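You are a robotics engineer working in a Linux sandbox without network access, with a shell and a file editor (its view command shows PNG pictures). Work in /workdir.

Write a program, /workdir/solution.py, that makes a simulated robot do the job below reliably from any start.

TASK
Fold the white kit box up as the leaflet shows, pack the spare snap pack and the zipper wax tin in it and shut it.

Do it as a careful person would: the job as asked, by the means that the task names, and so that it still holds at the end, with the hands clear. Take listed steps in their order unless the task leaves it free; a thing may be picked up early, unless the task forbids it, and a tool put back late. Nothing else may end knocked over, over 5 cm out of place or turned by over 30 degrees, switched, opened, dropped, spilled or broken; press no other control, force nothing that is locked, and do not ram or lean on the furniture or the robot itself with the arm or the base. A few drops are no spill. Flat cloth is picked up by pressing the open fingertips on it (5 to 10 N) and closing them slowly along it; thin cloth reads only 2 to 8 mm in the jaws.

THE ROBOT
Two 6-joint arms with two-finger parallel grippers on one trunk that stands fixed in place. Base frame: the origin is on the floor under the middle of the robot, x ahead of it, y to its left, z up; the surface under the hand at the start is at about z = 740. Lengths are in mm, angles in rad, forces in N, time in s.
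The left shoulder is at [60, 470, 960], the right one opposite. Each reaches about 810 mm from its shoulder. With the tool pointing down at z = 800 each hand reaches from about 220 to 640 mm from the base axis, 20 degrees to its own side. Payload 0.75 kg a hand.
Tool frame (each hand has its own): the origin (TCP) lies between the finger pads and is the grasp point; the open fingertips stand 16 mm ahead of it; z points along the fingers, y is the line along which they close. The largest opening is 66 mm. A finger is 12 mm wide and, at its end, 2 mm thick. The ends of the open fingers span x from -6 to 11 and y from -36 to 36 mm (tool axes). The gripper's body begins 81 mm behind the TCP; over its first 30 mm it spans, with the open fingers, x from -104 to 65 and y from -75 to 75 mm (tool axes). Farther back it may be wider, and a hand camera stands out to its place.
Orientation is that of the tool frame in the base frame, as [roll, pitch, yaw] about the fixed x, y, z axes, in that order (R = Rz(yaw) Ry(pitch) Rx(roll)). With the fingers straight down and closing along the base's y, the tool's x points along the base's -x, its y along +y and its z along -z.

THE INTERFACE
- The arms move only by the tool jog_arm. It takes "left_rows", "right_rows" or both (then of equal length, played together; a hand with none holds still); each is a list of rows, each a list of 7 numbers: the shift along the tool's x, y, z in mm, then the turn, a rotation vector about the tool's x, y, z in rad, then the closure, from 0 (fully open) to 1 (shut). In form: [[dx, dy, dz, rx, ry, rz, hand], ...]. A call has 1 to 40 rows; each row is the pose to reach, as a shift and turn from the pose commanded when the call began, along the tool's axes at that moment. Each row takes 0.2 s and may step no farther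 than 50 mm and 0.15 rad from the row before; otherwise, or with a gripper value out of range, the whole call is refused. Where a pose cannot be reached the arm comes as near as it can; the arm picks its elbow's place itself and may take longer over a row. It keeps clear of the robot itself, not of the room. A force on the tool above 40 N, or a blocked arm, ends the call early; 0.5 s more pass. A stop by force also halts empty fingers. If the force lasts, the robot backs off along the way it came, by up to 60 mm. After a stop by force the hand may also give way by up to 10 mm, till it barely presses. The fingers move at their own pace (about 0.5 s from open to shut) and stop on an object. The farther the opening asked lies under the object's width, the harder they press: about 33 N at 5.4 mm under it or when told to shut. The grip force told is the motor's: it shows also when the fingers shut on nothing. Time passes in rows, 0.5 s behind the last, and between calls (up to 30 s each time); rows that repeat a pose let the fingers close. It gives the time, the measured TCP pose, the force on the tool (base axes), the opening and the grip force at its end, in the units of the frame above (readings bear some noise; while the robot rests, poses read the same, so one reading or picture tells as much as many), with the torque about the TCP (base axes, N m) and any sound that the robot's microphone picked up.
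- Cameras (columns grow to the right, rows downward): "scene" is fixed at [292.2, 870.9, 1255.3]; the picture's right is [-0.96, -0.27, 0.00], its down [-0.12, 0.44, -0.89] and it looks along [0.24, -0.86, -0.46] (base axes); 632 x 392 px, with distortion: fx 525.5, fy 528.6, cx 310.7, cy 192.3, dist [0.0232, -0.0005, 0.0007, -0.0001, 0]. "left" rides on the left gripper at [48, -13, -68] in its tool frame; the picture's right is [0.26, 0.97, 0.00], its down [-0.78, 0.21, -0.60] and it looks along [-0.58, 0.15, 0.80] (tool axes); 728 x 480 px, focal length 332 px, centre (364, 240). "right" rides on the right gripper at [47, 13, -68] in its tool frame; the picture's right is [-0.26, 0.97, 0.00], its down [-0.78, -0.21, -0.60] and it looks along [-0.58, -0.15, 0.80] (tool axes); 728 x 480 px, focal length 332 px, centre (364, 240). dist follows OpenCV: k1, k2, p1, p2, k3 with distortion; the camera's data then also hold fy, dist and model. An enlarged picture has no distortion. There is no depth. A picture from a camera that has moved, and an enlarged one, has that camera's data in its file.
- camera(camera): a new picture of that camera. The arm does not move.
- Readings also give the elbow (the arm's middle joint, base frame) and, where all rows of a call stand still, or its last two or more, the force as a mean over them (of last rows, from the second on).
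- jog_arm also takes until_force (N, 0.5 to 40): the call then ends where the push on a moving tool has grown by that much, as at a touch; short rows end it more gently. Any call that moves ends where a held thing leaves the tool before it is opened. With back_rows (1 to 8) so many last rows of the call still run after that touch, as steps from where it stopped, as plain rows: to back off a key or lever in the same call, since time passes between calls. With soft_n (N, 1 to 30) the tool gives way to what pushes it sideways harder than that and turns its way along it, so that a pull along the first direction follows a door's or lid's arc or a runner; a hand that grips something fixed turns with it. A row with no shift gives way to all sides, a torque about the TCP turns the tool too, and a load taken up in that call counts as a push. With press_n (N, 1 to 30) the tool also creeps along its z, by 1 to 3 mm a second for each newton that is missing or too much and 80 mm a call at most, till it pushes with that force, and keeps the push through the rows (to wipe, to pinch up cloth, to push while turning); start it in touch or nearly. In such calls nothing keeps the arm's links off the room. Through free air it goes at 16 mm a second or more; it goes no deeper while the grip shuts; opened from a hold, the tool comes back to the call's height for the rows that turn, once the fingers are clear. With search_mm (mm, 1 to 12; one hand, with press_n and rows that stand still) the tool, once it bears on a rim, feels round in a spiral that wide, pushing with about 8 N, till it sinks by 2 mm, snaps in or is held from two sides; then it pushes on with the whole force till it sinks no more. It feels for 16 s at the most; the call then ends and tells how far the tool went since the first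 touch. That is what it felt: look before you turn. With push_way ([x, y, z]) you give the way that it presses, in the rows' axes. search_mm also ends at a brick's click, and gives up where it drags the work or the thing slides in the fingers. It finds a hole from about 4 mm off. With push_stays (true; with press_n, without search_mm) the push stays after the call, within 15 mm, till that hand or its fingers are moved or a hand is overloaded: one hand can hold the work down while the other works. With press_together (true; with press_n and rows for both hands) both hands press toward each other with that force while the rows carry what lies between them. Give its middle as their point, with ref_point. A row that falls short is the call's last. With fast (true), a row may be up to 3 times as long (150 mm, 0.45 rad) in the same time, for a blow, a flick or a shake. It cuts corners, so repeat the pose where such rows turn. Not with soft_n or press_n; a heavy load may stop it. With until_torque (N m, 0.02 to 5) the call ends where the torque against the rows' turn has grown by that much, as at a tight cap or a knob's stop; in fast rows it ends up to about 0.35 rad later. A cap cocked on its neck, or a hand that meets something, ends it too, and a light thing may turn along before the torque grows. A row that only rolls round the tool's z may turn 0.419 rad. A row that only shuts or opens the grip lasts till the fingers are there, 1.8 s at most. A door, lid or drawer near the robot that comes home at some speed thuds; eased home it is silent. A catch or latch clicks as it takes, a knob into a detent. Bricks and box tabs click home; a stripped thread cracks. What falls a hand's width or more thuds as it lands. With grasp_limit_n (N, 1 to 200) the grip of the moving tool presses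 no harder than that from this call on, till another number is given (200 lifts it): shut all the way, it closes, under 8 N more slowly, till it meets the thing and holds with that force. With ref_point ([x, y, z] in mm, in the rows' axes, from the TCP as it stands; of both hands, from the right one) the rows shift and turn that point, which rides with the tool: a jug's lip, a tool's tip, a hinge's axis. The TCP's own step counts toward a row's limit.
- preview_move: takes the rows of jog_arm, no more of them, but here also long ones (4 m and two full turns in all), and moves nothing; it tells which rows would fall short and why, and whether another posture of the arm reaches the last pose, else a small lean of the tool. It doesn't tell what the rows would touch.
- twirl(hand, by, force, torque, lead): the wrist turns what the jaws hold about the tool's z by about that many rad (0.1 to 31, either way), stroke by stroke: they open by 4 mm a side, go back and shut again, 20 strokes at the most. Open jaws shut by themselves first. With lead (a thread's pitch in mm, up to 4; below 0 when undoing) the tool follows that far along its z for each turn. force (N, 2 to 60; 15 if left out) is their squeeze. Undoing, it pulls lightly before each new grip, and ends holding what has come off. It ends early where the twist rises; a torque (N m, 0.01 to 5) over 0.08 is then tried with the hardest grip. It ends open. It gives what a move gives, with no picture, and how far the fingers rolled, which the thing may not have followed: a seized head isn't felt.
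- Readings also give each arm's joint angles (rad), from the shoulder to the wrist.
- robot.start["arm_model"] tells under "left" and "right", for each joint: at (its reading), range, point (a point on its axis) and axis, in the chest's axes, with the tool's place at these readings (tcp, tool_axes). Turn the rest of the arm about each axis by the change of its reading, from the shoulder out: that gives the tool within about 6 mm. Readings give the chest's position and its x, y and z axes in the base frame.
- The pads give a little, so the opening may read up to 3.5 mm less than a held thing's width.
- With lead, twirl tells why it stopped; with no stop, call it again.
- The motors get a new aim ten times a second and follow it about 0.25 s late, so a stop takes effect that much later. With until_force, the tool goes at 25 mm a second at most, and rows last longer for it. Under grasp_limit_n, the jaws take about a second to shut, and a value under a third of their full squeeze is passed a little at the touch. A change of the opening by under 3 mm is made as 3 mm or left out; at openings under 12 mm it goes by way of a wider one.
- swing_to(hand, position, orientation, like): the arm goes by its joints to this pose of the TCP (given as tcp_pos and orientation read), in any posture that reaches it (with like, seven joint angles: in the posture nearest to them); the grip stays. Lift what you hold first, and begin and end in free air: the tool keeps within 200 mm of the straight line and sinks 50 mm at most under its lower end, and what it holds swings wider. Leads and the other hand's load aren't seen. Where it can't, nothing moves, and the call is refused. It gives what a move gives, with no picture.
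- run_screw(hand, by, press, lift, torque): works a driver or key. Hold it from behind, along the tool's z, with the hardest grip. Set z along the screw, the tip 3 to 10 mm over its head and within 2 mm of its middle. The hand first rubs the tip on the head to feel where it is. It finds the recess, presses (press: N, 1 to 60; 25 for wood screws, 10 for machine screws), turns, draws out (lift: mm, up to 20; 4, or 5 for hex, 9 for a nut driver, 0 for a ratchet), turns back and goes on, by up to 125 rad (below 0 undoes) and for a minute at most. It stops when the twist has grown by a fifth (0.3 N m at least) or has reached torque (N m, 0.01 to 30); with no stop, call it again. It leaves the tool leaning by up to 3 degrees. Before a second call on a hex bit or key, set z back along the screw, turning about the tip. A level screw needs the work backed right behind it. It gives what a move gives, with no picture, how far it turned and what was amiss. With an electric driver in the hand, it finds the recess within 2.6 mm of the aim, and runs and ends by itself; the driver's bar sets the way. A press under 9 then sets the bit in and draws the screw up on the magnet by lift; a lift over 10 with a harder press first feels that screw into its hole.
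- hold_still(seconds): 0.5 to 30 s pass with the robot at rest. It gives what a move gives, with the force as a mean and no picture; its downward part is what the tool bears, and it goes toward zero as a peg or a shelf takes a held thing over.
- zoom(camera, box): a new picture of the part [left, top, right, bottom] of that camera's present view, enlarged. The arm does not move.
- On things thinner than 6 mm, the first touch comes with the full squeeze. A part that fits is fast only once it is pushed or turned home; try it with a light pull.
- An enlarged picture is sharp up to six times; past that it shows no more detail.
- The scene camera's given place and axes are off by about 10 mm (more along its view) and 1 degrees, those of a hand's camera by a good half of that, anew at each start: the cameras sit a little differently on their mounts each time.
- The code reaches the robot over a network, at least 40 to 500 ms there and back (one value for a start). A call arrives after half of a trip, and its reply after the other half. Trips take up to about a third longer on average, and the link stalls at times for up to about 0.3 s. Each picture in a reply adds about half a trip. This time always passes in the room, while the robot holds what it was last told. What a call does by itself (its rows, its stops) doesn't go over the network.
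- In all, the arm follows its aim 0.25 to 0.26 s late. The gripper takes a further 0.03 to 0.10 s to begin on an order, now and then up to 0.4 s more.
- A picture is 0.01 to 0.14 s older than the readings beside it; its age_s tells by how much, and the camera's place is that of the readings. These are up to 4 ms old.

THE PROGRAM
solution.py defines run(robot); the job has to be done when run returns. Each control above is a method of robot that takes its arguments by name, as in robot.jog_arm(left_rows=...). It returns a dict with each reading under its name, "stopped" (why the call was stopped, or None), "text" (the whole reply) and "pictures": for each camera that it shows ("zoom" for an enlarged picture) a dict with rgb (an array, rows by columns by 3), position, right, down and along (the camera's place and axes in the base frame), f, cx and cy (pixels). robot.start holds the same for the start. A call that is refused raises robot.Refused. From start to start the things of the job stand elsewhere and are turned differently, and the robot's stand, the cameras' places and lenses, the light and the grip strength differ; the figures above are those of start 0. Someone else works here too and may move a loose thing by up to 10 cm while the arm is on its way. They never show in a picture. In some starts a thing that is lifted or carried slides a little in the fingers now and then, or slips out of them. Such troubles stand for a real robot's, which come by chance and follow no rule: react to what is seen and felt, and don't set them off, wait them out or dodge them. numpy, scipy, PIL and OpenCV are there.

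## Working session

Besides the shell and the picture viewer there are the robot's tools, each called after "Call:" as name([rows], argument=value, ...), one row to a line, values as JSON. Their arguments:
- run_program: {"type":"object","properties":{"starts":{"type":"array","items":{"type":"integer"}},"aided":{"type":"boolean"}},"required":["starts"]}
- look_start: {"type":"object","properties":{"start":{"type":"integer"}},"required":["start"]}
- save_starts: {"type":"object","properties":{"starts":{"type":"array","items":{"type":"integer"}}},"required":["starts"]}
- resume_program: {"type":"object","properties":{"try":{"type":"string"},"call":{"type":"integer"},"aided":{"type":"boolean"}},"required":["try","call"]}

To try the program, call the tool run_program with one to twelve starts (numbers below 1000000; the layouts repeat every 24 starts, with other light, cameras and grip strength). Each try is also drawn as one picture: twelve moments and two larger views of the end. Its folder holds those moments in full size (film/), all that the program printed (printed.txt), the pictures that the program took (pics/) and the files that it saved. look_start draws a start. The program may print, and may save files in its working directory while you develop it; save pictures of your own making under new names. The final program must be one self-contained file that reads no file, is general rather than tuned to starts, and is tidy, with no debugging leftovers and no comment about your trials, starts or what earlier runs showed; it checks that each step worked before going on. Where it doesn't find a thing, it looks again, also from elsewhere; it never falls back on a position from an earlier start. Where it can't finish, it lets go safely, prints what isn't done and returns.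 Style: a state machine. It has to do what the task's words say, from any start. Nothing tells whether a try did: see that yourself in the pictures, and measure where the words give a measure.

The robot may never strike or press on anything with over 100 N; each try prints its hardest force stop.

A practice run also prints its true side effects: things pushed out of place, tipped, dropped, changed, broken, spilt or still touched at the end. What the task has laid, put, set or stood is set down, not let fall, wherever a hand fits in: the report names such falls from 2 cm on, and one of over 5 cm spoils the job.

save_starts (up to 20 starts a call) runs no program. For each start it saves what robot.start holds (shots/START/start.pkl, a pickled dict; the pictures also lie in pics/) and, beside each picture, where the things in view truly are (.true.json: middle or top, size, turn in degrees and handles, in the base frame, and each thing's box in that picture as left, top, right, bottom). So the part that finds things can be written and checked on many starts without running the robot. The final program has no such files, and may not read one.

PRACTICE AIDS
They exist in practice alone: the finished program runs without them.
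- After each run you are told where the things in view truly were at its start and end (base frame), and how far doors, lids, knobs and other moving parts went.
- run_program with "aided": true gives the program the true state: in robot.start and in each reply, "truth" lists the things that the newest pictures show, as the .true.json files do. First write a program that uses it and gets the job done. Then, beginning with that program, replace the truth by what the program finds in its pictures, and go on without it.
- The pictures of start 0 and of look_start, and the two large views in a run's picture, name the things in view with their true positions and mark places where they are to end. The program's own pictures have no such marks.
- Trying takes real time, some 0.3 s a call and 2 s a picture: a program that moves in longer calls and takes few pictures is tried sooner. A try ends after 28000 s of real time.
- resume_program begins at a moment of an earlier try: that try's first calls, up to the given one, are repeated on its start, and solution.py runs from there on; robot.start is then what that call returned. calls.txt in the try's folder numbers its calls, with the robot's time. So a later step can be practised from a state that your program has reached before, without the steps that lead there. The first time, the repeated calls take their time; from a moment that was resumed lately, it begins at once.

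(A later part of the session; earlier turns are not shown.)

Call:
run_program(starts=[720002,720003,720005,720008,720010,720011,720013,720014,720015,720017,720019,720020], aided=true)

```text
start 720002: the program ran to its end; ended at 1475 s after 765 calls; force stops 0; side effects: none; picture: runs/092_start720002/film.png
truly, at the start (base frame, mm): white kit box middle [448.0, 65.0, 741.0], turned 35.0 degrees; spare snap pack middle [404.0, -247.0, 749.0], turned 80.0 degrees; white kit box inside top [447.0, 66.0, 743.0], turned 35.0 degrees; zipper wax tin middle [316.0, -220.0, 749.0], turned -74.0 degrees; white kit box left front ear middle [408.0, -76.0, 741.0], turned to -0.0 degrees (shut 90.0, open 0.0); white kit box back wall middle [394.0, 142.0, 741.0], turned to -0.0 degrees (shut 90.0, open 0.0); white kit box left back ear middle [302.0, 75.0, 741.0], turned to 0.0 degrees (shut 90.0, open 0.0); white kit box left lid wing middle [258.0, 159.0, 741.0], turned to 0.0 degrees (shut 90.0, open 0.0); white kit box lid middle [343.0, 215.0, 741.0], turned to 0.0 degrees (shut 90.0, open 0.0); white kit box left side middle [355.0, -1.0, 741.0], turned to 0.0 degrees (shut 90.0, open 0.0); white kit box inner wall middle [538.0, -63.0, 741.0], turned to -0.0 degrees (shut 90.0, open 0.0); white kit box wall top middle [520.0, -38.0, 741.0], turned to -0.0 degrees (shut 90.0, open 0.0); white kit box front wall middle [502.0, -13.0, 741.0], turned to -0.0 degrees (shut 90.0, open 0.0); white kit box lid flap middle [295.0, 284.0, 741.0], turned to 0.0 degrees (shut 90.0, open 0.0); white kit box right back ear middle [489.0, 206.0, 741.0], turned to 0.0 degrees (shut 90.0, open 0.0); white kit box right lid wing middle [426.0, 276.0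, 741.0], turned to 0.0 degrees (shut 90.0, open 0.0)
truly, at the end (base frame, mm): white kit box middle [380.0, 1.0, 741.0], turned 10.0 degrees; white kit box wall top middle [390.0, -61.0, 797.0], turned to 89.0 degrees (shut 90.0, open 0.0); white kit box left front ear middle [334.0, -71.0, 769.0], turned to 89.6 degrees (shut 90.0, open 0.0); white kit box back wall middle [368.0, 68.0, 769.0], turned to 87.9 degrees (shut 90.0, open 0.0); white kit box front wall middle [391.0, -65.0, 769.0], turned to 89.5 degrees (shut 90.0, open 0.0); white kit box inner wall middle [390.0, -58.0, 769.0], turned to 90.3 degrees (shut 90.0, open 0.0); white kit box lid middle [378.0, 8.0, 793.0], turned to 95.2 degrees (shut 90.0, open 0.0); white kit box right front ear middle [447.0, -52.0, 769.0], turned to 89.6 degrees (shut 90.0, open 0.0); white kit box left side middle [294.0, -13.0, 769.0], turned to 90.0 degrees (shut 90.0, open 0.0); white kit box left lid wing middle [301.0, -7.0, 773.0], turned to 97.6 degrees (shut 90.0, open 0.0); white kit box right lid wing middle [458.0, 20.0, 773.0], turned to 95.2 degrees (shut 90.0, open 0.0); white kit box right side middle [465.0, 16.0, 769.0], turned to 89.8 degrees (shut 90.0, open 0.0); kit box leaflet middle [729.0, 230.0, 873.0], turned -90.0 degrees
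truly, parts that move: white kit box left front ear turns from 90 (shut) to 0 (open) degrees: -0 at the start, -47.9 to 152.3 on the way, 89.6 at the end; white kit box back wall turns from 90 (shut) to 0 (open) degrees: -0 at the start, -3.4 to 90.5 on the way, 87.9 at the end; white kit box left back ear turns from 90 (shut) to 0 (open) degrees: 0 at the start, -47.8 to 159.9 on the way, 89.5 at the end; white kit box left lid wing turns from 90 (shut) to 0 (open) degrees: 0 at the start, 0 to 167.4 on the way, 97.6 at the end; white kit box lid turns from 90 (shut) to 0 (open) degrees: 0 at the start, -0.4 to 95.2 on the way, 95.2 at the end; white kit box left side turns from 90 (shut) to 0 (open) degrees: 0 at the start, 0 to 151.8 on the way, 90 at the end; white kit box inner wall turns from 90 (shut) to 0 (open) degrees: -0 at the start, -0 to 100.5 on the way, 90.3 at the end; white kit box wall top turns from 90 (shut) to 0 (open) degrees: -0 at the start, -0.1 to 97.6 on the way, 89 at the end

start 720003: the program ran to its end; ended at 1380 s after 605 calls; force stops 0; side effects: none; picture: runs/092_start720003/film.png
truly, at the start (base frame, mm): white kit box middle [427.0, 3.0, 741.0], turned -2.0 degrees; spare snap pack middle [462.0, -292.0, 749.0], turned 83.0 degrees; white kit box inside top [427.0, 5.0, 743.0], turned -2.0 degrees; zipper wax tin middle [380.0, -239.0, 749.0], turned -59.0 degrees; white kit box left side middle [313.0, 7.0, 741.0], turned to 0.0 degrees (shut 90.0, open 0.0); white kit box left back ear middle [316.0, 99.0, 741.0], turned to 0.0 degrees (shut 90.0, open 0.0); white kit box left front ear middle [310.0, -86.0, 741.0], turned to -0.0 degrees (shut 90.0, open 0.0); white kit box back wall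 middle [430.0, 97.0, 741.0], turned to -0.0 degrees (shut 90.0, open 0.0); white kit box left lid wing middle [331.0, 192.0, 741.0], turned to 0.0 degrees (shut 90.0, open 0.0); white kit box inner wall middle [422.0, -153.0, 741.0], turned to -0.0 degrees (shut 90.0, open 0.0); white kit box front wall middle [424.0, -91.0, 741.0], turned to -0.0 degrees (shut 90.0, open 0.0); white kit box wall top middle [423.0, -122.0, 741.0], turned to -0.0 degrees (shut 90.0, open 0.0); white kit box lid middle [433.0, 186.0, 741.0], turned to 0.0 degrees (shut 90.0, open 0.0); white kit box right side middle [541.0, -1.0, 741.0], turned to 0.0 degrees (shut 90.0, open 0.0); white kit box right back ear middle [544.0, 92.0, 741.0], turned to 0.0 degrees (shut 90.0, open 0.0); white kit box lid flap middle [436.0, 270.0, 741.0], turned to 0.0 degrees (shut 90.0, open 0.0)
truly, at the end (base frame, mm): white kit box middle [390.0, -73.0, 741.0], turned 21.0 degrees; white kit box wall top middle [413.0, -133.0, 797.0], turned to 88.3 degrees (shut 90.0, open 0.0); white kit box left side middle [310.0, -103.0, 769.0], turned to 90.9 degrees (shut 90.0, open 0.0); white kit box left lid wing middle [314.0, -96.0, 773.0], turned to 96.2 degrees (shut 90.0, open 0.0); white kit box front wall middle [414.0, -136.0, 769.0], turned to 89.5 degrees (shut 90.0, open 0.0); white kit box inner wall middle [411.0, -129.0, 770.0], turned to 91.0 degrees (shut 90.0, open 0.0); white kit box lid flap middle [410.0, -125.0, 767.0], turned to 84.6 degrees (shut 90.0, open 0.0); white kit box lid middle [388.0, -67.0, 793.0], turned to 95.2 degrees (shut 90.0, open 0.0); white kit box back wall middle [367.0, -10.0, 769.0], turned to 87.9 degrees (shut 90.0, open 0.0); white kit box right lid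 wing middle [463.0, -40.0, 773.0], turned to 96.7 degrees (shut 90.0, open 0.0); white kit box right back ear middle [421.0, 6.0, 769.0], turned to 89.5 degrees (shut 90.0, open 0.0); white kit box right side middle [471.0, -43.0, 769.0], turned to 90.9 degrees (shut 90.0, open 0.0); kit box leaflet middle [717.0, 212.0, 873.0], turned -87.0 degrees; blue window panel middle [385.0, 565.0, 753.0], turned -90.0 degrees
truly, parts that move: white kit box left side turns from 90 (shut) to 0 (open) degrees: 0 at the start, 0 to 153.6 on the way, 90.9 at the end; white kit box left back ear turns from 90 (shut) to 0 (open) degrees: 0 at the start, -54 to 162.5 on the way, 93.3 at the end; white kit box left front ear turns from 90 (shut) to 0 (open) degrees: -0 at the start, -54 to 157 on the way, 89.6 at the end; white kit box back wall turns from 90 (shut) to 0 (open) degrees: -0 at the start, -4.2 to 90.5 on the way, 87.9 at the end; white kit box left lid wing turns from 90 (shut) to 0 (open) degrees: 0 at the start, 0 to 164.4 on the way, 96.2 at the end; white kit box inner wall turns from 90 (shut) to 0 (open) degrees: -0 at the start, -0 to 100.8 on the way, 91 at the end; white kit box front wall turns from 90 (shut) to 0 (open) degrees: -0 at the start, -0.2 to 90.4 on the way, 89.5 at the end; white kit box wall top turns from 90 (shut) to 0 (open) degrees: -0 at the start, -0 to 98.3 on the way, 88.3 at the end

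start 720005: the program ran to its end; ended at 1165 s after 564 calls; force stops 0; side effects: none; picture: runs/092_start720005/film.png
truly, at the start (base frame, mm): white kit box middle [453.0, -7.0, 741.0], turned 18.0 degrees; spare snap pack middle [487.0, -234.0, 749.0], turned 82.0 degrees; white kit box inside top [453.0, -5.0, 743.0], turned 18.0 degrees; zipper wax tin middle [332.0, -231.0, 749.0], turned -173.0 degrees; white kit box left front ear middle [374.0, -131.0, 741.0], turned to -0.0 degrees (shut 90.0, open 0.0); white kit box inner wall middle [502.0, -155.0, 741.0], turned to -0.0 degrees (shut 90.0, open 0.0); white kit box wall top middle [493.0, -126.0, 741.0], turned to -0.0 degrees (shut 90.0, open 0.0); white kit box left side middle [345.0, -43.0, 741.0], turned to 0.0 degrees (shut 90.0, open 0.0); white kit box front wall middle [483.0, -97.0, 741.0], turned to -0.0 degrees (shut 90.0, open 0.0); white kit box left lid wing middle [297.0, 137.0, 741.0], turned to 0.0 degrees (shut 90.0, open 0.0); white kit box left back ear middle [316.0, 45.0, 741.0], turned to 0.0 degrees (shut 90.0, open 0.0); white kit box back wall middle [423.0, 82.0, 741.0], turned to -0.0 degrees (shut 90.0, open 0.0); white kit box lid middle [395.0, 167.0, 741.0], turned to 0.0 degrees (shut 90.0, open 0.0); white kit box lid flap middle [368.0, 247.0, 741.0], turned to 0.0 degrees (shut 90.0, open 0.0); white kit box right lid wing middle [491.0, 202.0, 741.0], turned to 0.0 degrees (shut 90.0, open 0.0); white kit box right back ear middle [532.0, 117.0, 741.0], turned to 0.0 degrees (shut 90.0, open 0.0)
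truly, at the end (base frame, mm): white kit box middle [388.0, -61.0, 741.0], turned 20.0 degrees; white kit box wall top middle [409.0, -120.0, 797.0], turned to 86.8 degrees (shut 90.0, open 0.0); white kit box left front ear middle [355.0, -140.0, 769.0], turned to 89.6 degrees (shut 90.0, open 0.0); white kit box front wall middle [410.0, -124.0, 769.0], turned to 89.5 degrees (shut 90.0, open 0.0); white kit box left lid wing middle [311.0, -83.0, 773.0], turned to 97.7 degrees (shut 90.0, open 0.0); white kit box left side middle [306.0, -90.0, 769.0], turned to 89.7 degrees (shut 90.0, open 0.0); white kit box inner wall middle [408.0, -117.0, 770.0], turned to 92.5 degrees (shut 90.0, open 0.0); white kit box lid flap middle [406.0, -113.0, 768.0], turned to 85.2 degrees (shut 90.0, open 0.0); white kit box lid middle [385.0, -54.0, 794.0], turned to 94.6 degrees (shut 90.0, open 0.0); white kit box right front ear middle [463.0, -101.0, 769.0], turned to 89.6 degrees (shut 90.0, open 0.0); white kit box back wall middle [364.0, 3.0, 769.0], turned to 87.9 degrees (shut 90.0, open 0.0); white kit box right back ear middle [420.0, 19.0, 769.0], turned to 89.5 degrees (shut 90.0, open 0.0); white kit box right lid wing middle [462.0, -28.0, 773.0], turned to 92.8 degrees (shut 90.0, open 0.0); white kit box right side middle [469.0, -31.0, 769.0], turned to 89.7 degrees (shut 90.0, open 0.0); blue window panel middle [385.0, 565.0, 753.0], turned -90.0 degrees; kit box leaflet middle [727.0, 185.0, 873.0], turned -90.0 degrees
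truly, parts that move: white kit box left front ear turns from 90 (shut) to 0 (open) degrees: -0 at the start, -44.6 to 156.3 on the way, 89.6 at the end; white kit box inner wall turns from 90 (shut) to 0 (open) degrees: -0 at the start, -0 to 100.7 on the way, 92.5 at the end; white kit box wall top turns from 90 (shut) to 0 (open) degrees: -0 at the start, -0 to 97.5 on the way, 86.8 at the end; white kit box left side turns from 90 (shut) to 0 (open) degrees: 0 at the start, 0 to 151 on the way, 89.7 at the end; white kit box front wall turns from 90 (shut) to 0 (open) degrees: -0 at the start, -0.2 to 90.4 on the way, 89.5 at the end; white kit box left lid wing turns from 90 (shut) to 0 (open) degrees: 0 at the start, 0 to 167.4 on the way, 97.7 at the end; white kit box left back ear turns from 90 (shut) to 0 (open) degrees: 0 at the start, -44.6 to 159.4 on the way, 92.7 at the end; white kit box back wall turns from 90 (shut) to 0 (open) degrees: -0 at the start, -1 to 90.5 on the way, 87.9 at the end

start 720008: the program ran to its end; ended at 1169 s after 571 calls; force stops 0; side effects: none; picture: runs/092_start720008/film.png
truly, at the start (base frame, mm): white kit box middle [432.0, -19.0, 741.0], turned 21.0 degrees; spare snap pack middle [602.0, -225.0, 749.0], turned -41.0 degrees; white kit box inside top [431.0, -18.0, 743.0], turned 21.0 degrees; zipper wax tin middle [359.0, -261.0, 749.0], turned 1.0 degrees; white kit box back wall middle [398.0, 68.0, 741.0], turned to -0.0 degrees (shut 90.0, open 0.0); white kit box left back ear middle [292.0, 26.0, 741.0], turned to 0.0 degrees (shut 90.0, open 0.0); white kit box left side middle [326.0, -61.0, 741.0], turned to 0.0 degrees (shut 90.0, open 0.0); white kit box left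 lid wing middle [269.0, 117.0, 741.0], turned to 0.0 degrees (shut 90.0, open 0.0); white kit box lid middle [366.0, 151.0, 741.0], turned to 0.0 degrees (shut 90.0, open 0.0); white kit box right back ear middle [505.0, 108.0, 741.0], turned to 0.0 degrees (shut 90.0, open 0.0); white kit box left front ear middle [359.0, -147.0, 741.0], turned to -0.0 degrees (shut 90.0, open 0.0); white kit box front wall middle [466.0, -107.0, 741.0], turned to -0.0 degrees (shut 90.0, open 0.0); white kit box inner wall middle [488.0, -164.0, 741.0], turned to -0.0 degrees (shut 90.0, open 0.0); white kit box right side middle [538.0, 22.0, 741.0], turned to 0.0 degrees (shut 90.0, open 0.0); white kit box right lid wing middle [460.0, 191.0, 741.0], turned to 0.0 degrees (shut 90.0, open 0.0); white kit box lid flap middle [335.0, 230.0, 741.0], turned to 0.0 degrees (shut 90.0, open 0.0)
truly, at the end (base frame, mm): white kit box middle [388.0, -61.0, 741.0], turned 20.0 degrees; white kit box wall top middle [410.0, -121.0, 797.0], turned to 88.0 degrees (shut 90.0, open 0.0); white kit box left front ear middle [357.0, -140.0, 769.0], turned to 89.6 degrees (shut 90.0, open 0.0); white kit box front wall middle [412.0, -124.0, 769.0], turned to 89.5 degrees (shut 90.0, open 0.0); white kit box inner wall middle [409.0, -117.0, 770.0], turned to 91.2 degrees (shut 90.0, open 0.0); white kit box left lid wing middle [312.0, -84.0, 773.0], turned to 97.3 degrees (shut 90.0, open 0.0); white kit box left side middle [307.0, -91.0, 769.0], turned to 89.8 degrees (shut 90.0, open 0.0); white kit box lid flap middle [408.0, -113.0, 767.0], turned to 85.3 degrees (shut 90.0, open 0.0); white kit box lid middle [386.0, -55.0, 793.0], turned to 94.6 degrees (shut 90.0, open 0.0);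 white kit box back wall middle [365.0, 2.0, 769.0], turned to 88.4 degrees (shut 90.0, open 0.0); white kit box right side middle [470.0, -31.0, 769.0], turned to 89.7 degrees (shut 90.0, open 0.0); kit box leaflet middle [712.0, 173.0, 873.0], turned -88.0 degrees; blue window panel middle [385.0, 565.0, 753.0], turned -90.0 degrees
truly, parts that move: white kit box back wall turns from 90 (shut) to 0 (open) degrees: -0 at the start, -1.8 to 90.5 on the way, 88.4 at the end; white kit box left back ear turns from 90 (shut) to 0 (open) degrees: 0 at the start, -38.7 to 158.5 on the way, 89.5 at the end; white kit box left side turns from 90 (shut) to 0 (open) degrees: 0 at the start, 0 to 149.5 on the way, 89.8 at the end; white kit box left lid wing turns from 90 (shut) to 0 (open) degrees: 0 at the start, 0 to 166.1 on the way, 97.3 at the end; white kit box lid turns from 90 (shut) to 0 (open) degrees: 0 at the start, -0.1 to 94.6 on the way, 94.6 at the end; white kit box right back ear turns from 90 (shut) to 0 (open) degrees: 0 at the start, -27.9 to 159.3 on the way, 89.5 at the end; white kit box left front ear turns from 90 (shut) to 0 (open) degrees: -0 at the start, -38.7 to 157.4 on the way, 89.6 at the end; white kit box front wall turns from 90 (shut) to 0 (open) degrees: -0 at the start, -0.2 to 90.5 on the way, 89.5 at the end

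start 720010: the program ran to its end; ended at 1101 s after 570 calls; force stops 0; side effects: none; picture: runs/092_start720010/film.png
truly, at the start (base frame, mm): white kit box middle [435.0, 42.0, 741.0], turned 2.0 degrees; spare snap pack middle [668.0, -241.0, 749.0], turned -91.0 degrees; white kit box inside top [435.0, 44.0, 743.0], turned 2.0 degrees; zipper wax tin middle [519.0, -252.0, 749.0], turned 139.0 degrees; white kit box left side middle [321.0, 38.0, 741.0], turned to -0.0 degrees (shut 90.0, open 0.0); white kit box left back ear middle [318.0, 130.0, 741.0], turned to 0.0 degrees (shut 90.0, open 0.0); white kit box left front ear middle [325.0, -55.0, 741.0], turned to -0.0 degrees (shut 90.0, open 0.0); white kit box inner wall middle [442.0, -113.0, 741.0], turned to -0.0 degrees (shut 90.0, open 0.0); white kit box back wall middle [431.0, 136.0, 741.0], turned to -0.0 degrees (shut 90.0, open 0.0); white kit box wall top middle [440.0, -83.0, 741.0], turned to -0.0 degrees (shut 90.0, open 0.0); white kit box left lid wing middle [325.0, 224.0, 741.0], turned to 0.0 degrees (shut 90.0, open 0.0); white kit box front wall middle [439.0, -52.0, 741.0], turned to -0.0 degrees (shut 90.0, open 0.0); white kit box lid middle [428.0, 225.0, 741.0], turned to 0.0 degrees (shut 90.0, open 0.0); white kit box right side middle [549.0, 47.0, 741.0], turned to 0.0 degrees (shut 90.0, open 0.0); white kit box right back ear middle [545.0, 139.0, 741.0], turned to 0.0 degrees (shut 90.0, open 0.0); white kit box right front ear middle [553.0, -46.0, 741.0], turned to -0.0 degrees (shut 90.0, open 0.0)
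truly, at the end (base frame, mm): white kit box middle [455.0, -98.0, 741.0], turned 21.0 degrees; white kit box left front ear middle [424.0, -178.0, 769.0], turned to 89.6 degrees (shut 90.0, open 0.0); white kit box left side middle [374.0, -129.0, 769.0], turned to 89.8 degrees (shut 90.0, open 0.0); white kit box left lid wing middle [378.0, -122.0, 773.0], turned to 94.2 degrees (shut 90.0, open 0.0); white kit box wall top middle [478.0, -157.0, 797.0], turned to 89.3 degrees (shut 90.0, open 0.0); white kit box lid middle [453.0, -91.0, 793.0], turned to 95.0 degrees (shut 90.0, open 0.0); white kit box front wall middle [479.0, -161.0, 769.0], turned to 89.5 degrees (shut 90.0, open 0.0); white kit box inner wall middle [476.0, -154.0, 769.0], turned to 90.0 degrees (shut 90.0, open 0.0); white kit box lid flap middle [475.0, -150.0, 767.0], turned to 84.8 degrees (shut 90.0, open 0.0); white kit box back wall middle [431.0, -35.0, 769.0], turned to 87.9 degrees (shut 90.0, open 0.0); white kit box right side middle [536.0, -67.0, 769.0], turned to 89.8 degrees (shut 90.0, open 0.0)
truly, parts that move: white kit box left side turns from 90 (shut) to 0 (open) degrees: -0 at the start, -0 to 149.1 on the way, 89.8 at the end; white kit box left back ear turns from 90 (shut) to 0 (open) degrees: 0 at the start, -37.2 to 160.4 on the way, 89.6 at the end; white kit box left front ear turns from 90 (shut) to 0 (open) degrees: -0 at the start, -37.3 to 159.6 on the way, 89.6 at the end; white kit box inner wall turns from 90 (shut) to 0 (open) degrees: -0 at the start, -0 to 100.6 on the way, 90 at the end; white kit box back wall turns from 90 (shut) to 0 (open) degrees: -0 at the start, -4.5 to 90.5 on the way, 87.9 at the end; white kit box wall top turns from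 90 (shut) to 0 (open) degrees: -0 at the start, -0.1 to 97.7 on the way, 89.3 at the end; white kit box left lid wing turns from 90 (shut) to 0 (open) degrees: 0 at the start, 0 to 161.6 on the way, 94.2 at the end; white kit box front wall turns from 90 (shut) to 0 (open) degrees: -0 at the start, -0.2 to 90.5 on the way, 89.5 at the end

start 720011: the program ran to its end; ended at 1237 s after 598 calls; force stops 0; side effects: none; picture: runs/092_start720011/film.png
truly, at the start (base frame, mm): white kit box middle [400.0, 32.0, 741.0], turned -29.0 degrees; spare snap pack middle [554.0, -212.0, 749.0], turned -9.0 degrees; white kit box inside top [401.0, 34.0, 743.0], turned -29.0 degrees; zipper wax tin middle [381.0, -226.0, 749.0], turned -29.0 degrees; white kit box left side middle [300.0, 88.0, 741.0], turned to -0.0 degrees (shut 90.0, open 0.0); white kit box right front ear middle [454.0, -104.0, 741.0], turned to -0.0 degrees (shut 90.0, open 0.0); white kit box left front ear middle [255.0, 8.0, 741.0], turned to -0.0 degrees (shut 90.0, open 0.0); white kit box inner wall middle [323.0, -103.0, 741.0], turned to -0.0 degrees (shut 90.0, open 0.0); white kit box wall top middle [338.0, -77.0, 741.0], turned to -0.0 degrees (shut 90.0, open 0.0); white kit box front wall middle [354.0, -50.0, 741.0], turned to -0.0 degrees (shut 90.0, open 0.0); white kit box left back ear middle [346.0, 169.0, 741.0], turned to 0.0 degrees (shut 90.0, open 0.0); white kit box back wall middle [446.0, 114.0, 741.0], turned to -0.0 degrees (shut 90.0, open 0.0); white kit box right side middle [499.0, -24.0, 741.0], turned to 0.0 degrees (shut 90.0, open 0.0); white kit box left lid wing middle [402.0, 245.0, 741.0], turned to 0.0 degrees (shut 90.0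, open 0.0); white kit box lid middle [490.0, 192.0, 741.0], turned to 0.0 degrees (shut 90.0, open 0.0); white kit box right back ear middle [545.0, 57.0, 741.0], turned to 0.0 degrees (shut 90.0, open 0.0)
truly, at the end (base frame, mm): white kit box middle [384.0, -62.0, 741.0], turned 20.0 degrees; white kit box wall top middle [406.0, -122.0, 797.0], turned to 89.8 degrees (shut 90.0, open 0.0); white kit box front wall middle [407.0, -125.0, 769.0], turned to 89.5 degrees (shut 90.0, open 0.0); white kit box inner wall middle [405.0, -118.0, 769.0], turned to 89.4 degrees (shut 90.0, open 0.0); white kit box left side middle [303.0, -92.0, 769.0], turned to 90.0 degrees (shut 90.0, open 0.0); white kit box left lid wing middle [307.0, -85.0, 773.0], turned to 96.8 degrees (shut 90.0, open 0.0); white kit box lid flap middle [403.0, -114.0, 767.0], turned to 84.6 degrees (shut 90.0, open 0.0); white kit box lid middle [381.0, -56.0, 793.0], turned to 95.1 degrees (shut 90.0, open 0.0); white kit box back wall middle [361.0, 1.0, 769.0], turned to 87.9 degrees (shut 90.0, open 0.0); white kit box right side middle [465.0, -33.0, 769.0], turned to 90.3 degrees (shut 90.0, open 0.0); kit box leaflet middle [718.0, 246.0, 873.0], turned -86.0 degrees
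truly, parts that move: white kit box left side turns from 90 (shut) to 0 (open) degrees: -0 at the start, -0 to 154.6 on the way, 90 at the end; white kit box right front ear turns from 90 (shut) to 0 (open) degrees: -0 at the start, -43.2 to 154.6 on the way, 89.6 at the end; white kit box left front ear turns from 90 (shut) to 0 (open) degrees: -0 at the start, -57.7 to 154.3 on the way, 89.6 at the end; white kit box inner wall turns from 90 (shut) to 0 (open) degrees: -0 at the start, -0 to 110.5 on the way, 89.4 at the end; white kit box wall top turns from 90 (shut) to 0 (open) degrees: -0 at the start, -0 to 97.4 on the way, 89.8 at the end; white kit box front wall turns from 90 (shut) to 0 (open) degrees: -0 at the start, -0.8 to 90.4 on the way, 89.5 at the end; white kit box left back ear turns from 90 (shut) to 0 (open) degrees: 0 at the start, -57.6 to 159.9 on the way, 89.5 at the end; white kit box back wall turns from 90 (shut) to 0 (open) degrees: -0 at the start, -2.5 to 90.5 on the way, 87.9 at the end

start 720013: the program ran to its end; ended at 1251 s after 561 calls; force stops 0; side effects: none; picture: runs/092_start720013/film.png
truly, at the start (base frame, mm): white kit box middle [435.0, -34.0, 741.0], turned 34.0 degrees; spare snap pack middle [550.0, -249.0, 749.0], turned 149.0 degrees; white kit box inside top [434.0, -33.0, 743.0], turned 34.0 degrees; zipper wax tin middle [443.0, -270.0, 749.0], turned 52.0 degrees; white kit box left front ear middle [391.0, -174.0, 741.0], turned to -0.0 degrees (shut 90.0, open 0.0); white kit box left back ear middle [289.0, -20.0, 741.0], turned to 0.0 degrees (shut 90.0, open 0.0); white kit box left lid wing middle [246.0, 64.0, 741.0], turned to 0.0 degrees (shut 90.0, open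 0.0); white kit box back wall middle [383.0, 44.0, 741.0], turned to -0.0 degrees (shut 90.0, open 0.0); white kit box left side middle [340.0, -97.0, 741.0], turned to 0.0 degrees (shut 90.0, open 0.0); white kit box inner wall middle [521.0, -164.0, 741.0], turned to -0.0 degrees (shut 90.0, open 0.0); white kit box lid middle [333.0, 118.0, 741.0], turned to -0.0 degrees (shut 90.0, open 0.0); white kit box wall top middle [504.0, -138.0, 741.0], turned to -0.0 degrees (shut 90.0, open 0.0); white kit box front wall middle [487.0, -113.0, 741.0], turned to -0.0 degrees (shut 90.0, open 0.0); white kit box lid flap middle [287.0, 189.0, 741.0], turned to 0.0 degrees (shut 90.0, open 0.0); white kit box right back ear middle [478.0, 106.0, 741.0], turned to 0.0 degrees (shut 90.0, open 0.0); white kit box right lid wing middle [417.0, 178.0, 741.0], turned to 0.0 degrees (shut 90.0, open 0.0)
truly, at the end (base frame, mm): white kit box middle [389.0, -58.0, 741.0], turned 21.0 degrees; white kit box wall top middle [412.0, -118.0, 797.0], turned to 84.9 degrees (shut 90.0, open 0.0); white kit box left front ear middle [358.0, -138.0, 769.0], turned to 89.6 degrees (shut 90.0, open 0.0); white kit box front wall middle [413.0, -121.0, 769.0], turned to 89.5 degrees (shut 90.0, open 0.0); white kit box left side middle [308.0, -90.0, 769.0], turned to 89.7 degrees (shut 90.0, open 0.0); white kit box left lid wing middle [313.0, -82.0, 773.0], turned to 97.6 degrees (shut 90.0, open 0.0); white kit box inner wall middle [410.0, -114.0, 770.0], turned to 94.3 degrees (shut 90.0, open 0.0); white kit box lid flap middle [409.0, -110.0, 767.0], turned to 84.9 degrees (shut 90.0, open 0.0); white kit box lid middle [386.0, -52.0, 793.0], turned to 94.9 degrees (shut 90.0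, open 0.0); white kit box right front ear middle [465.0, -97.0, 769.0], turned to 89.6 degrees (shut 90.0, open 0.0); white kit box back wall middle [364.0, 5.0, 769.0], turned to 88.2 degrees (shut 90.0, open 0.0); white kit box right back ear middle [419.0, 21.0, 769.0], turned to 89.5 degrees (shut 90.0, open 0.0); white kit box right lid wing middle [462.0, -25.0, 773.0], turned to 95.1 degrees (shut 90.0, open 0.0); white kit box right side middle [469.0, -27.0, 769.0], turned to 89.7 degrees (shut 90.0, open 0.0); blue window panel middle [385.0, 565.0, 753.0], turned -90.0 degrees; kit box leaflet middle [726.0, 196.0, 873.0], turned -90.0 degrees
truly, parts that move: white kit box left front ear turns from 90 (shut) to 0 (open) degrees: -0 at the start, -36.3 to 154.5 on the way, 89.6 at the end; white kit box left back ear turns from 90 (shut) to 0 (open) degrees: 0 at the start, -36.2 to 156.6 on the way, 89.5 at the end; white kit box left lid wing turns from 90 (shut) to 0 (open) degrees: 0 at the start, 0 to 166.1 on the way, 97.6 at the end; white kit box back wall turns from 90 (shut) to 0 (open) degrees: -0 at the start, -2 to 90.5 on the way, 88.2 at the end; white kit box left side turns from 90 (shut) to 0 (open) degrees: 0 at the start, 0 to 148.9 on the way, 89.7 at the end; white kit box inner wall turns from 90 (shut) to 0 (open) degrees: -0 at the start, -0 to 100.5 on the way, 94.3 at the end; white kit box lid turns from 90 (shut) to 0 (open) degrees: -0 at the start, -0.3 to 94.9 on the way, 94.9 at the end; white kit box wall top turns from 90 (shut) to 0 (open) degrees: -0 at the start, -0 to 97.8 on the way, 84.9 at the end

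start 720014: the program ran to its end; ended at 1685 s after 852 calls; force stops 0; side effects: none; picture: runs/092_start720014/film.png
truly, at the start (base frame, mm): white kit box middle [416.0, 293.0, 741.0], turned 67.0 degrees; spare snap pack middle [585.0, 110.0, 749.0], turned -9.0 degrees; white kit box inside top [414.0, 294.0, 743.0], turned 67.0 degrees; zipper wax tin middle [437.0, 85.0, 749.0], turned -76.0 degrees; white kit box back wall middle [329.0, 330.0, 741.0], turned to -0.0 degrees (shut 90.0, open 0.0); white kit box lid middle [247.0, 364.0, 741.0], turned to 0.0 degrees (shut 90.0, open 0.0); white kit box right back ear middle [374.0, 434.0, 741.0], turned to 0.0 degrees (shut 90.0, open 0.0); white kit box right lid wing middle [283.0, 459.0, 741.0], turned to 0.0 degrees (shut 90.0, open 0.0); white kit box right side middle [460.0, 399.0, 741.0], turned to 0.0 degrees (shut 90.0, open 0.0); white kit box lid flap middle [169.0, 396.0, 741.0], turned to 0.0 degrees (shut 90.0, open 0.0); white kit box left lid wing middle [205.0, 270.0, 741.0], turned to 0.0 degrees (shut 90.0, open 0.0); white kit box left back ear middle [287.0, 224.0, 741.0], turned to 0.0 degrees (shut 90.0, open 0.0); kit box leaflet middle [440.0, 625.0, 873.0], turned -38.0 degrees; white kit box left side middle [372.0, 188.0, 741.0], turned to 0.0 degrees (shut 90.0, open 0.0); white kit box front wall middle [503.0, 257.0, 741.0], turned to -0.0 degrees (shut 90.0, open 0.0); white kit box right front ear middle [545.0, 363.0, 741.0], turned to -0.0 degrees (shut 90.0, open 0.0)
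truly, at the end (base frame, mm): white kit box middle [481.0, 134.0, 741.0], turned -154.0 degrees; white kit box inside top [481.0, 133.0, 743.0], turned -154.0 degrees; white kit box wall top middle [453.0, 191.0, 797.0], turned to 88.5 degrees (shut 90.0, open 0.0); white kit box front wall middle [451.0, 194.0, 769.0], turned to 89.5 degrees (shut 90.0, open 0.0); white kit box inner wall middle [454.0, 188.0, 770.0], turned to 90.8 degrees (shut 90.0, open 0.0); white kit box right side middle [402.0, 96.0, 769.0], turned to 89.5 degrees (shut 90.0, open 0.0); white kit box right lid wing middle [473.0, -31.0, 834.0], turned to 98.9 degrees (shut 90.0, open 0.0); white kit box right back ear middle [456.0, 54.0, 769.0], turned to 93.5 degrees (shut 90.0, open 0.0); white kit box lid flap middle [568.0, -45.0, 879.0], turned to 57.2 degrees (shut 90.0, open 0.0); white kit box left side middle [559.0, 172.0, 769.0], turned to 89.2 degrees (shut 90.0, open 0.0); white kit box left back ear middle [559.0, 104.0, 769.0], turned to 93.4 degrees (shut 90.0, open 0.0); white kit box back wall middle [519.0, 55.0, 759.0], turned to 40.1 degrees (shut 90.0, open 0.0); white kit box lid middle [548.0, -6.0, 817.0], turned to 0.1 degrees (shut 90.0, open 0.0); white kit box left lid wing middle [616.0, 39.0, 834.0], turned to 93.6 degrees (shut 90.0, open 0.0); kit box leaflet middle [440.0, 625.0, 873.0], turned -38.0 degrees
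truly, parts that move: white kit box back wall turns from 90 (shut) to 0 (open) degrees: -0 at the start, -2.1 to 89.6 on the way, 40.1 at the end; white kit box lid turns from 90 (shut) to 0 (open) degrees: 0 at the start, -0.1 to 9.7 on the way, 0.1 at the end; white kit box right back ear turns from 90 (shut) to 0 (open) degrees: 0 at the start, -25.4 to 164.2 on the way, 93.5 at the end; white kit box right lid wing turns from 90 (shut) to 0 (open) degrees: 0 at the start, 0 to 167.9 on the way, 98.9 at the end; white kit box right side turns from 90 (shut) to 0 (open) degrees: 0 at the start, 0 to 145.5 on the way, 89.5 at the end; white kit box lid flap turns from 90 (shut) to 0 (open) degrees: 0 at the start, 0 to 109.4 on the way, 57.2 at the end; white kit box left lid wing turns from 90 (shut) to 0 (open) degrees: 0 at the start, 0 to 160.1 on the way, 93.6 at the end; white kit box left back ear turns from 90 (shut) to 0 (open) degrees: 0 at the start, -27.9 to 163.5 on the way, 93.4 at the end

start 720015: the program ran to its end; ended at 1105 s after 558 calls; force stops 0; side effects: none; picture: runs/092_start720015/film.png
truly, at the start (base frame, mm): white kit box middle [457.0, 20.0, 741.0], turned 12.0 degrees; spare snap pack middle [516.0, -270.0, 749.0], turned -14.0 degrees; white kit box inside top [457.0, 21.0, 743.0], turned 12.0 degrees; zipper wax tin middle [335.0, -247.0, 749.0], turned 66.0 degrees; white kit box left side middle [345.0, -4.0, 741.0], turned to 0.0 degrees (shut 90.0, open 0.0); white kit box left back ear middle [326.0, 86.0, 741.0], turned to 0.0 degrees (shut 90.0, open 0.0); white kit box left front ear middle [365.0, -95.0, 741.0], turned to -0.0 degrees (shut 90.0, open 0.0); white kit box back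 wall middle [437.0, 112.0, 741.0], turned to -0.0 degrees (shut 90.0, open 0.0); white kit box front wall middle [476.0, -73.0, 741.0], turned to -0.0 degrees (shut 90.0, open 0.0); white kit box left lid wing middle [318.0, 180.0, 741.0], turned to 0.0 degrees (shut 90.0, open 0.0); white kit box wall top middle [483.0, -103.0, 741.0], turned to -0.0 degrees (shut 90.0, open 0.0); white kit box lid middle [419.0, 199.0, 741.0], turned to 0.0 degrees (shut 90.0, open 0.0); white kit box inner wall middle [489.0, -133.0, 741.0], turned to -0.0 degrees (shut 90.0, open 0.0); white kit box right side middle [569.0, 43.0, 741.0], turned to 0.0 degrees (shut 90.0, open 0.0); white kit box right back ear middle [549.0, 134.0, 741.0], turned to 0.0 degrees (shut 90.0, open 0.0); white kit box right front ear middle [588.0, -47.0, 741.0], turned to -0.0 degrees (shut 90.0, open 0.0)
truly, at the end (base frame, mm): white kit box middle [384.0, -62.0, 741.0], turned 20.0 degrees; white kit box wall top middle [407.0, -121.0, 797.0], turned to 89.4 degrees (shut 90.0, open 0.0); white kit box left front ear middle [353.0, -141.0, 769.0], turned to 89.6 degrees (shut 90.0, open 0.0); white kit box front wall middle [408.0, -125.0, 769.0], turned to 89.5 degrees (shut 90.0, open 0.0); white kit box inner wall middle [405.0, -118.0, 769.0], turned to 89.9 degrees (shut 90.0, open 0.0); white kit box left lid wing middle [309.0, -85.0, 773.0], turned to 98.5 degrees (shut 90.0, open 0.0); white kit box left side middle [304.0, -92.0, 769.0], turned to 90.3 degrees (shut 90.0, open 0.0); white kit box lid flap middle [404.0, -114.0, 767.0], turned to 85.5 degrees (shut 90.0, open 0.0); white kit box lid middle [382.0, -56.0, 793.0], turned to 94.4 degrees (shut 90.0, open 0.0); white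 kit box right front ear middle [460.0, -101.0, 769.0], turned to 89.6 degrees (shut 90.0, open 0.0); white kit box back wall middle [361.0, 1.0, 769.0], turned to 88.7 degrees (shut 90.0, open 0.0); white kit box right lid wing middle [458.0, -30.0, 773.0], turned to 95.4 degrees (shut 90.0, open 0.0); white kit box right side middle [466.0, -32.0, 769.0], turned to 89.7 degrees (shut 90.0, open 0.0); blue window panel middle [385.0, 565.0, 753.0], turned -90.0 degrees; kit box leaflet middle [726.0, 201.0, 873.0], turned -88.0 degrees
truly, parts that move: white kit box left side turns from 90 (shut) to 0 (open) degrees: 0 at the start, 0 to 154.8 on the way, 90.3 at the end; white kit box left back ear turns from 90 (shut) to 0 (open) degrees: 0 at the start, -58 to 161.6 on the way, 89.6 at the end; white kit box left front ear turns from 90 (shut) to 0 (open) degrees: -0 at the start, -58 to 157.9 on the way, 89.6 at the end; white kit box back wall turns from 90 (shut) to 0 (open) degrees: -0 at the start, -4.7 to 90.5 on the way, 88.7 at the end; white kit box front wall turns from 90 (shut) to 0 (open) degrees: -0 at the start, -0.7 to 90.4 on the way, 89.5 at the end; white kit box left lid wing turns from 90 (shut) to 0 (open) degrees: 0 at the start, 0 to 167.8 on the way, 98.5 at the end; white kit box wall top turns from 90 (shut) to 0 (open) degrees: -0 at the start, -0 to 97.8 on the way, 89.4 at the end; white kit box lid turns from 90 (shut) to 0 (open) degrees: 0 at the start, -0.1 to 94.4 on the way, 94.4 at the end

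start 720017: the program ran to its end; ended at 1301 s after 584 calls; force stops 0; side effects: none; picture: runs/092_start720017/film.png
truly, at the start (base frame, mm): white kit box middle [457.0, 62.0, 741.0], turned -16.0 degrees; spare snap pack middle [411.0, -301.0, 749.0], turned 143.0 degrees; white kit box inside top [457.0, 63.0, 743.0], turned -16.0 degrees; zipper wax tin middle [359.0, -210.0, 749.0], turned -154.0 degrees; white kit box left side middle [347.0, 94.0, 741.0], turned to -0.0 degrees (shut 90.0, open 0.0); white kit box left back ear middle [374.0, 183.0, 741.0], turned to 0.0 degrees (shut 90.0, open 0.0); white kit box left front ear middle [321.0, 5.0, 741.0], turned to -0.0 degrees (shut 90.0, open 0.0); white kit box back wall middle [484.0, 152.0, 741.0], turned to -0.0 degrees (shut 90.0, open 0.0); white kit box front wall middle [430.0, -29.0, 741.0], turned to -0.0 degrees (shut 90.0, open 0.0); white kit box wall top middle [421.0, -58.0, 741.0], turned to -0.0 degrees (shut 90.0, open 0.0); white kit box left lid wing middle [412.0, 269.0, 741.0], turned to 0.0 degrees (shut 90.0, open 0.0); white kit box inner wall middle [413.0, -87.0, 741.0], turned to -0.0 degrees (shut 90.0, open 0.0); white kit box lid middle [509.0, 238.0, 741.0], turned to 0.0 degrees (shut 90.0, open 0.0); white kit box right side middle [566.0, 29.0, 741.0], turned to 0.0 degrees (shut 90.0, open 0.0); white kit box right back ear middle [593.0, 118.0, 741.0], turned to 0.0 degrees (shut 90.0, open 0.0); white kit box right front ear middle [540.0, -59.0, 741.0], turned to -0.0 degrees (shut 90.0, open 0.0)
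truly, at the end (base frame, mm): white kit box middle [446.0, -74.0, 741.0], turned 20.0 degrees; white kit box left front ear middle [413.0, -153.0, 769.0], turned to 89.6 degrees (shut 90.0, open 0.0); white kit box wall top middle [467.0, -134.0, 797.0], turned to 90.1 degrees (shut 90.0, open 0.0); white kit box left side middle [364.0, -103.0, 769.0], turned to 89.8 degrees (shut 90.0, open 0.0); white kit box left lid wing middle [368.0, -96.0, 773.0], turned to 95.0 degrees (shut 90.0, open 0.0); white kit box front wall middle [468.0, -137.0, 769.0], turned to 89.5 degrees (shut 90.0, open 0.0); white kit box lid middle [443.0, -68.0, 793.0], turned to 95.2 degrees (shut 90.0, open 0.0); white kit box inner wall middle [466.0, -130.0, 769.0], turned to 89.2 degrees (shut 90.0, open 0.0); white kit box lid flap middle [464.0, -126.0, 767.0], turned to 84.6 degrees (shut 90.0, open 0.0); white kit box right front ear middle [521.0, -115.0, 769.0], turned to 89.6 degrees (shut 90.0, open 0.0); white kit box back wall middle [423.0, -11.0, 769.0], turned to 87.9 degrees (shut 90.0, open 0.0); white kit box right lid wing middle [517.0, -43.0, 773.0], turned to 100.9 degrees (shut 90.0, open 0.0); white kit box right back ear middle [478.0, 5.0, 769.0], turned to 89.5 degrees (shut 90.0, open 0.0); white kit box right side middle [527.0, -45.0, 769.0], turned to 89.8 degrees (shut 90.0, open 0.0)
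truly, parts that move: white kit box left side turns from 90 (shut) to 0 (open) degrees: -0 at the start, -0 to 149.7 on the way, 89.8 at the end; white kit box left back ear turns from 90 (shut) to 0 (open) degrees: 0 at the start, -39.5 to 158.9 on the way, 89.5 at the end; white kit box left front ear turns from 90 (shut) to 0 (open) degrees: -0 at the start, -39.6 to 158.5 on the way, 89.6 at the end; white kit box back wall turns from 90 (shut) to 0 (open) degrees: -0 at the start, -4.1 to 90.6 on the way, 87.9 at the end; white kit box front wall turns from 90 (shut) to 0 (open) degrees: -0 at the start, -0.2 to 90.5 on the way, 89.5 at the end; white kit box wall top turns from 90 (shut) to 0 (open) degrees: -0 at the start, -0 to 97.6 on the way, 90.1 at the end; white kit box left lid wing turns from 90 (shut) to 0 (open) degrees: 0 at the start, 0 to 159.8 on the way, 95 at the end; white kit box inner wall turns from 90 (shut) to 0 (open) degrees: -0 at the start, -0 to 100.7 on the way, 89.2 at the end

start 720019: the program ran to its end; ended at 1038 s after 547 calls; force stops 0; side effects: none; picture: runs/092_start720019/film.png
truly, at the start (base frame, mm): white kit box middle [416.0, -7.0, 741.0], turned 6.0 degrees; spare snap pack middle [344.0, -257.0, 749.0], turned -98.0 degrees; white kit box inside top [415.0, -6.0, 743.0], turned 6.0 degrees; zipper wax tin middle [450.0, -261.0, 749.0], turned 97.0 degrees; white kit box back wall middle [406.0, 87.0, 741.0], turned to -0.0 degrees (shut 90.0, open 0.0); white kit box left back ear middle [293.0, 73.0, 741.0], turned to 0.0 degrees (shut 90.0, open 0.0); white kit box left side middle [302.0, -19.0, 741.0], turned to 0.0 degrees (shut 90.0, open 0.0); white kit box left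 lid wing middle [294.0, 167.0, 741.0], turned to 0.0 degrees (shut 90.0, open 0.0); white kit box lid middle [396.0, 175.0, 741.0], turned to 0.0 degrees (shut 90.0, open 0.0); white kit box right back ear middle [519.0, 97.0, 741.0], turned to 0.0 degrees (shut 90.0, open 0.0); white kit box left front ear middle [312.0, -111.0, 741.0], turned to -0.0 degrees (shut 90.0, open 0.0); white kit box front wall middle [426.0, -101.0, 741.0], turned to -0.0 degrees (shut 90.0, open 0.0); white kit box right lid wing middle [498.0, 189.0, 741.0], turned to 0.0 degrees (shut 90.0, open 0.0); white kit box right side middle [529.0, 5.0, 741.0], turned to 0.0 degrees (shut 90.0, open 0.0); white kit box lid flap middle [388.0, 259.0, 741.0], turned to 0.0 degrees (shut 90.0, open 0.0); white kit box inner wall middle [432.0, -162.0, 741.0], turned to -0.0 degrees (shut 90.0, open 0.0)
truly, at the end (base frame, mm): white kit box middle [388.0, -61.0, 741.0], turned 21.0 degrees; white kit box wall top middle [411.0, -120.0, 797.0], turned to 89.8 degrees (shut 90.0, open 0.0); white kit box front wall middle [412.0, -123.0, 769.0], turned to 89.5 degrees (shut 90.0, open 0.0); white kit box left side middle [307.0, -92.0, 769.0], turned to 89.8 degrees (shut 90.0, open 0.0); white kit box left lid wing middle [311.0, -85.0, 773.0], turned to 93.7 degrees (shut 90.0, open 0.0); white kit box inner wall middle [409.0, -116.0, 769.0], turned to 89.5 degrees (shut 90.0, open 0.0); white kit box lid flap middle [408.0, -112.0, 767.0], turned to 84.7 degrees (shut 90.0, open 0.0); white kit box lid middle [386.0, -54.0, 793.0], turned to 95.0 degrees (shut 90.0, open 0.0); white kit box back wall middle [364.0, 3.0, 769.0], turned to 87.9 degrees (shut 90.0, open 0.0); white kit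 box right side middle [469.0, -30.0, 769.0], turned to 90.5 degrees (shut 90.0, open 0.0); kit box leaflet middle [719.0, 197.0, 873.0], turned -88.0 degrees; blue window panel middle [385.0, 565.0, 753.0], turned -90.0 degrees
truly, parts that move: white kit box back wall turns from 90 (shut) to 0 (open) degrees: -0 at the start, -2.4 to 90.5 on the way, 87.9 at the end; white kit box left back ear turns from 90 (shut) to 0 (open) degrees: 0 at the start, -46.1 to 160.4 on the way, 89.5 at the end; white kit box left side turns from 90 (shut) to 0 (open) degrees: 0 at the start, 0 to 151.4 on the way, 89.8 at the end; white kit box left lid wing turns from 90 (shut) to 0 (open) degrees: 0 at the start, 0 to 166.3 on the way, 93.7 at the end; white kit box lid turns from 90 (shut) to 0 (open) degrees: 0 at the start, -0.3 to 95.2 on the way, 95 at the end; white kit box right back ear turns from 90 (shut) to 0 (open) degrees: 0 at the start, -57.9 to 158.3 on the way, 89.5 at the end; white kit box left front ear turns from 90 (shut) to 0 (open) degrees: -0 at the start, -46.1 to 158.2 on the way, 89.6 at the end; white kit box front wall turns from 90 (shut) to 0 (open) degrees: -0 at the start, -0.2 to 90.5 on the way, 89.5 at the end

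start 720020: the program ran to its end; ended at 1078 s after 556 calls; force stops 0; side effects: none; picture: runs/092_start720020/film.png
truly, at the start (base frame, mm): white kit box middle [463.0, 6.0, 741.0], turned 1.0 degrees; spare snap pack middle [494.0, -266.0, 749.0], turned 61.0 degrees; white kit box inside top [463.0, 8.0, 743.0], turned 1.0 degrees; zipper wax tin middle [401.0, -258.0, 749.0], turned 153.0 degrees; white kit box left back ear middle [347.0, 97.0, 741.0], turned to 0.0 degrees (shut 90.0, open 0.0); white kit box left side middle [349.0, 4.0, 741.0], turned to 0.0 degrees (shut 90.0, open 0.0); white kit box back wall middle [461.0, 100.0, 741.0], turned to -0.0 degrees (shut 90.0, open 0.0); white kit box left lid wing middle [357.0, 191.0, 741.0], turned to 0.0 degrees (shut 90.0, open 0.0); white kit box left front ear middle [351.0, -88.0, 741.0], turned to -0.0 degrees (shut 90.0, open 0.0); white kit box lid middle [460.0, 189.0, 741.0], turned to 0.0 degrees (shut 90.0, open 0.0); white kit box front wall middle [465.0, -88.0, 741.0], turned to -0.0 degrees (shut 90.0, open 0.0); white kit box wall top middle [465.0, -119.0, 741.0], turned to -0.0 degrees (shut 90.0, open 0.0); white kit box right back ear middle [575.0, 101.0, 741.0], turned to 0.0 degrees (shut 90.0, open 0.0); white kit box right side middle [577.0, 8.0, 741.0], turned to 0.0 degrees (shut 90.0, open 0.0); white kit box lid flap middle [458.0, 274.0, 741.0], turned to 0.0 degrees (shut 90.0, open 0.0); white kit box inner wall middle [466.0, -149.0, 741.0], turned to -0.0 degrees (shut 90.0, open 0.0)
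truly, at the end (base frame, mm): white kit box middle [441.0, -79.0, 741.0], turned 23.0 degrees; white kit box left front ear middle [413.0, -159.0, 769.0], turned to 89.6 degrees (shut 90.0, open 0.0); white kit box left side middle [361.0, -112.0, 769.0], turned to 89.8 degrees (shut 90.0, open 0.0); white kit box left lid wing middle [365.0, -105.0, 773.0], turned to 94.6 degrees (shut 90.0, open 0.0); white kit box wall top middle [466.0, -137.0, 797.0], turned to 89.0 degrees (shut 90.0, open 0.0); white kit box lid middle [439.0, -72.0, 793.0], turned to 94.9 degrees (shut 90.0, open 0.0); white kit box front wall middle [467.0, -140.0, 769.0], turned to 89.5 degrees (shut 90.0, open 0.0); white kit box inner wall middle [464.0, -134.0, 769.0], turned to 90.3 degrees (shut 90.0, open 0.0); white kit box lid flap middle [463.0, -130.0, 767.0], turned to 84.9 degrees (shut 90.0, open 0.0); white kit box right front ear middle [518.0, -115.0, 769.0], turned to 89.6 degrees (shut 90.0, open 0.0); white kit box back wall middle [415.0, -16.0, 769.0], turned to 87.9 degrees (shut 90.0, open 0.0); white kit box right lid wing middle [514.0, -43.0, 773.0], turned to 94.3 degrees (shut 90.0, open 0.0); white kit box right side middle [521.0, -46.0, 769.0], turned to 90.1 degrees (shut 90.0, open 0.0); white kit box right back ear middle [470.0, 2.0, 769.0], turned to 89.5 degrees (shut 90.0, open 0.0)
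truly, parts that move: white kit box left back ear turns from 90 (shut) to 0 (open) degrees: 0 at the start, -32.7 to 158.2 on the way, 89.6 at the end; white kit box left side turns from 90 (shut) to 0 (open) degrees: 0 at the start, 0 to 148.1 on the way, 89.8 at the end; white kit box back wall turns from 90 (shut) to 0 (open) degrees: -0 at the start, -2.5 to 90.6 on the way, 87.9 at the end; white kit box left lid wing turns from 90 (shut) to 0 (open) degrees: 0 at the start, 0 to 162.2 on the way, 94.6 at the end; white kit box left front ear turns from 90 (shut) to 0 (open) degrees: -0 at the start, -32.8 to 160.1 on the way, 89.6 at the end; white kit box lid turns from 90 (shut) to 0 (open) degrees: 0 at the start, 0 to 95.2 on the way, 94.9 at the end; white kit box front wall turns from 90 (shut) to 0 (open) degrees: -0 at the start, -0.3 to 90.5 on the way, 89.5 at the end; white kit box wall top turns from 90 (shut) to 0 (open) degrees: -0 at the start, -0 to 97.5 on the way, 89 at the end
```

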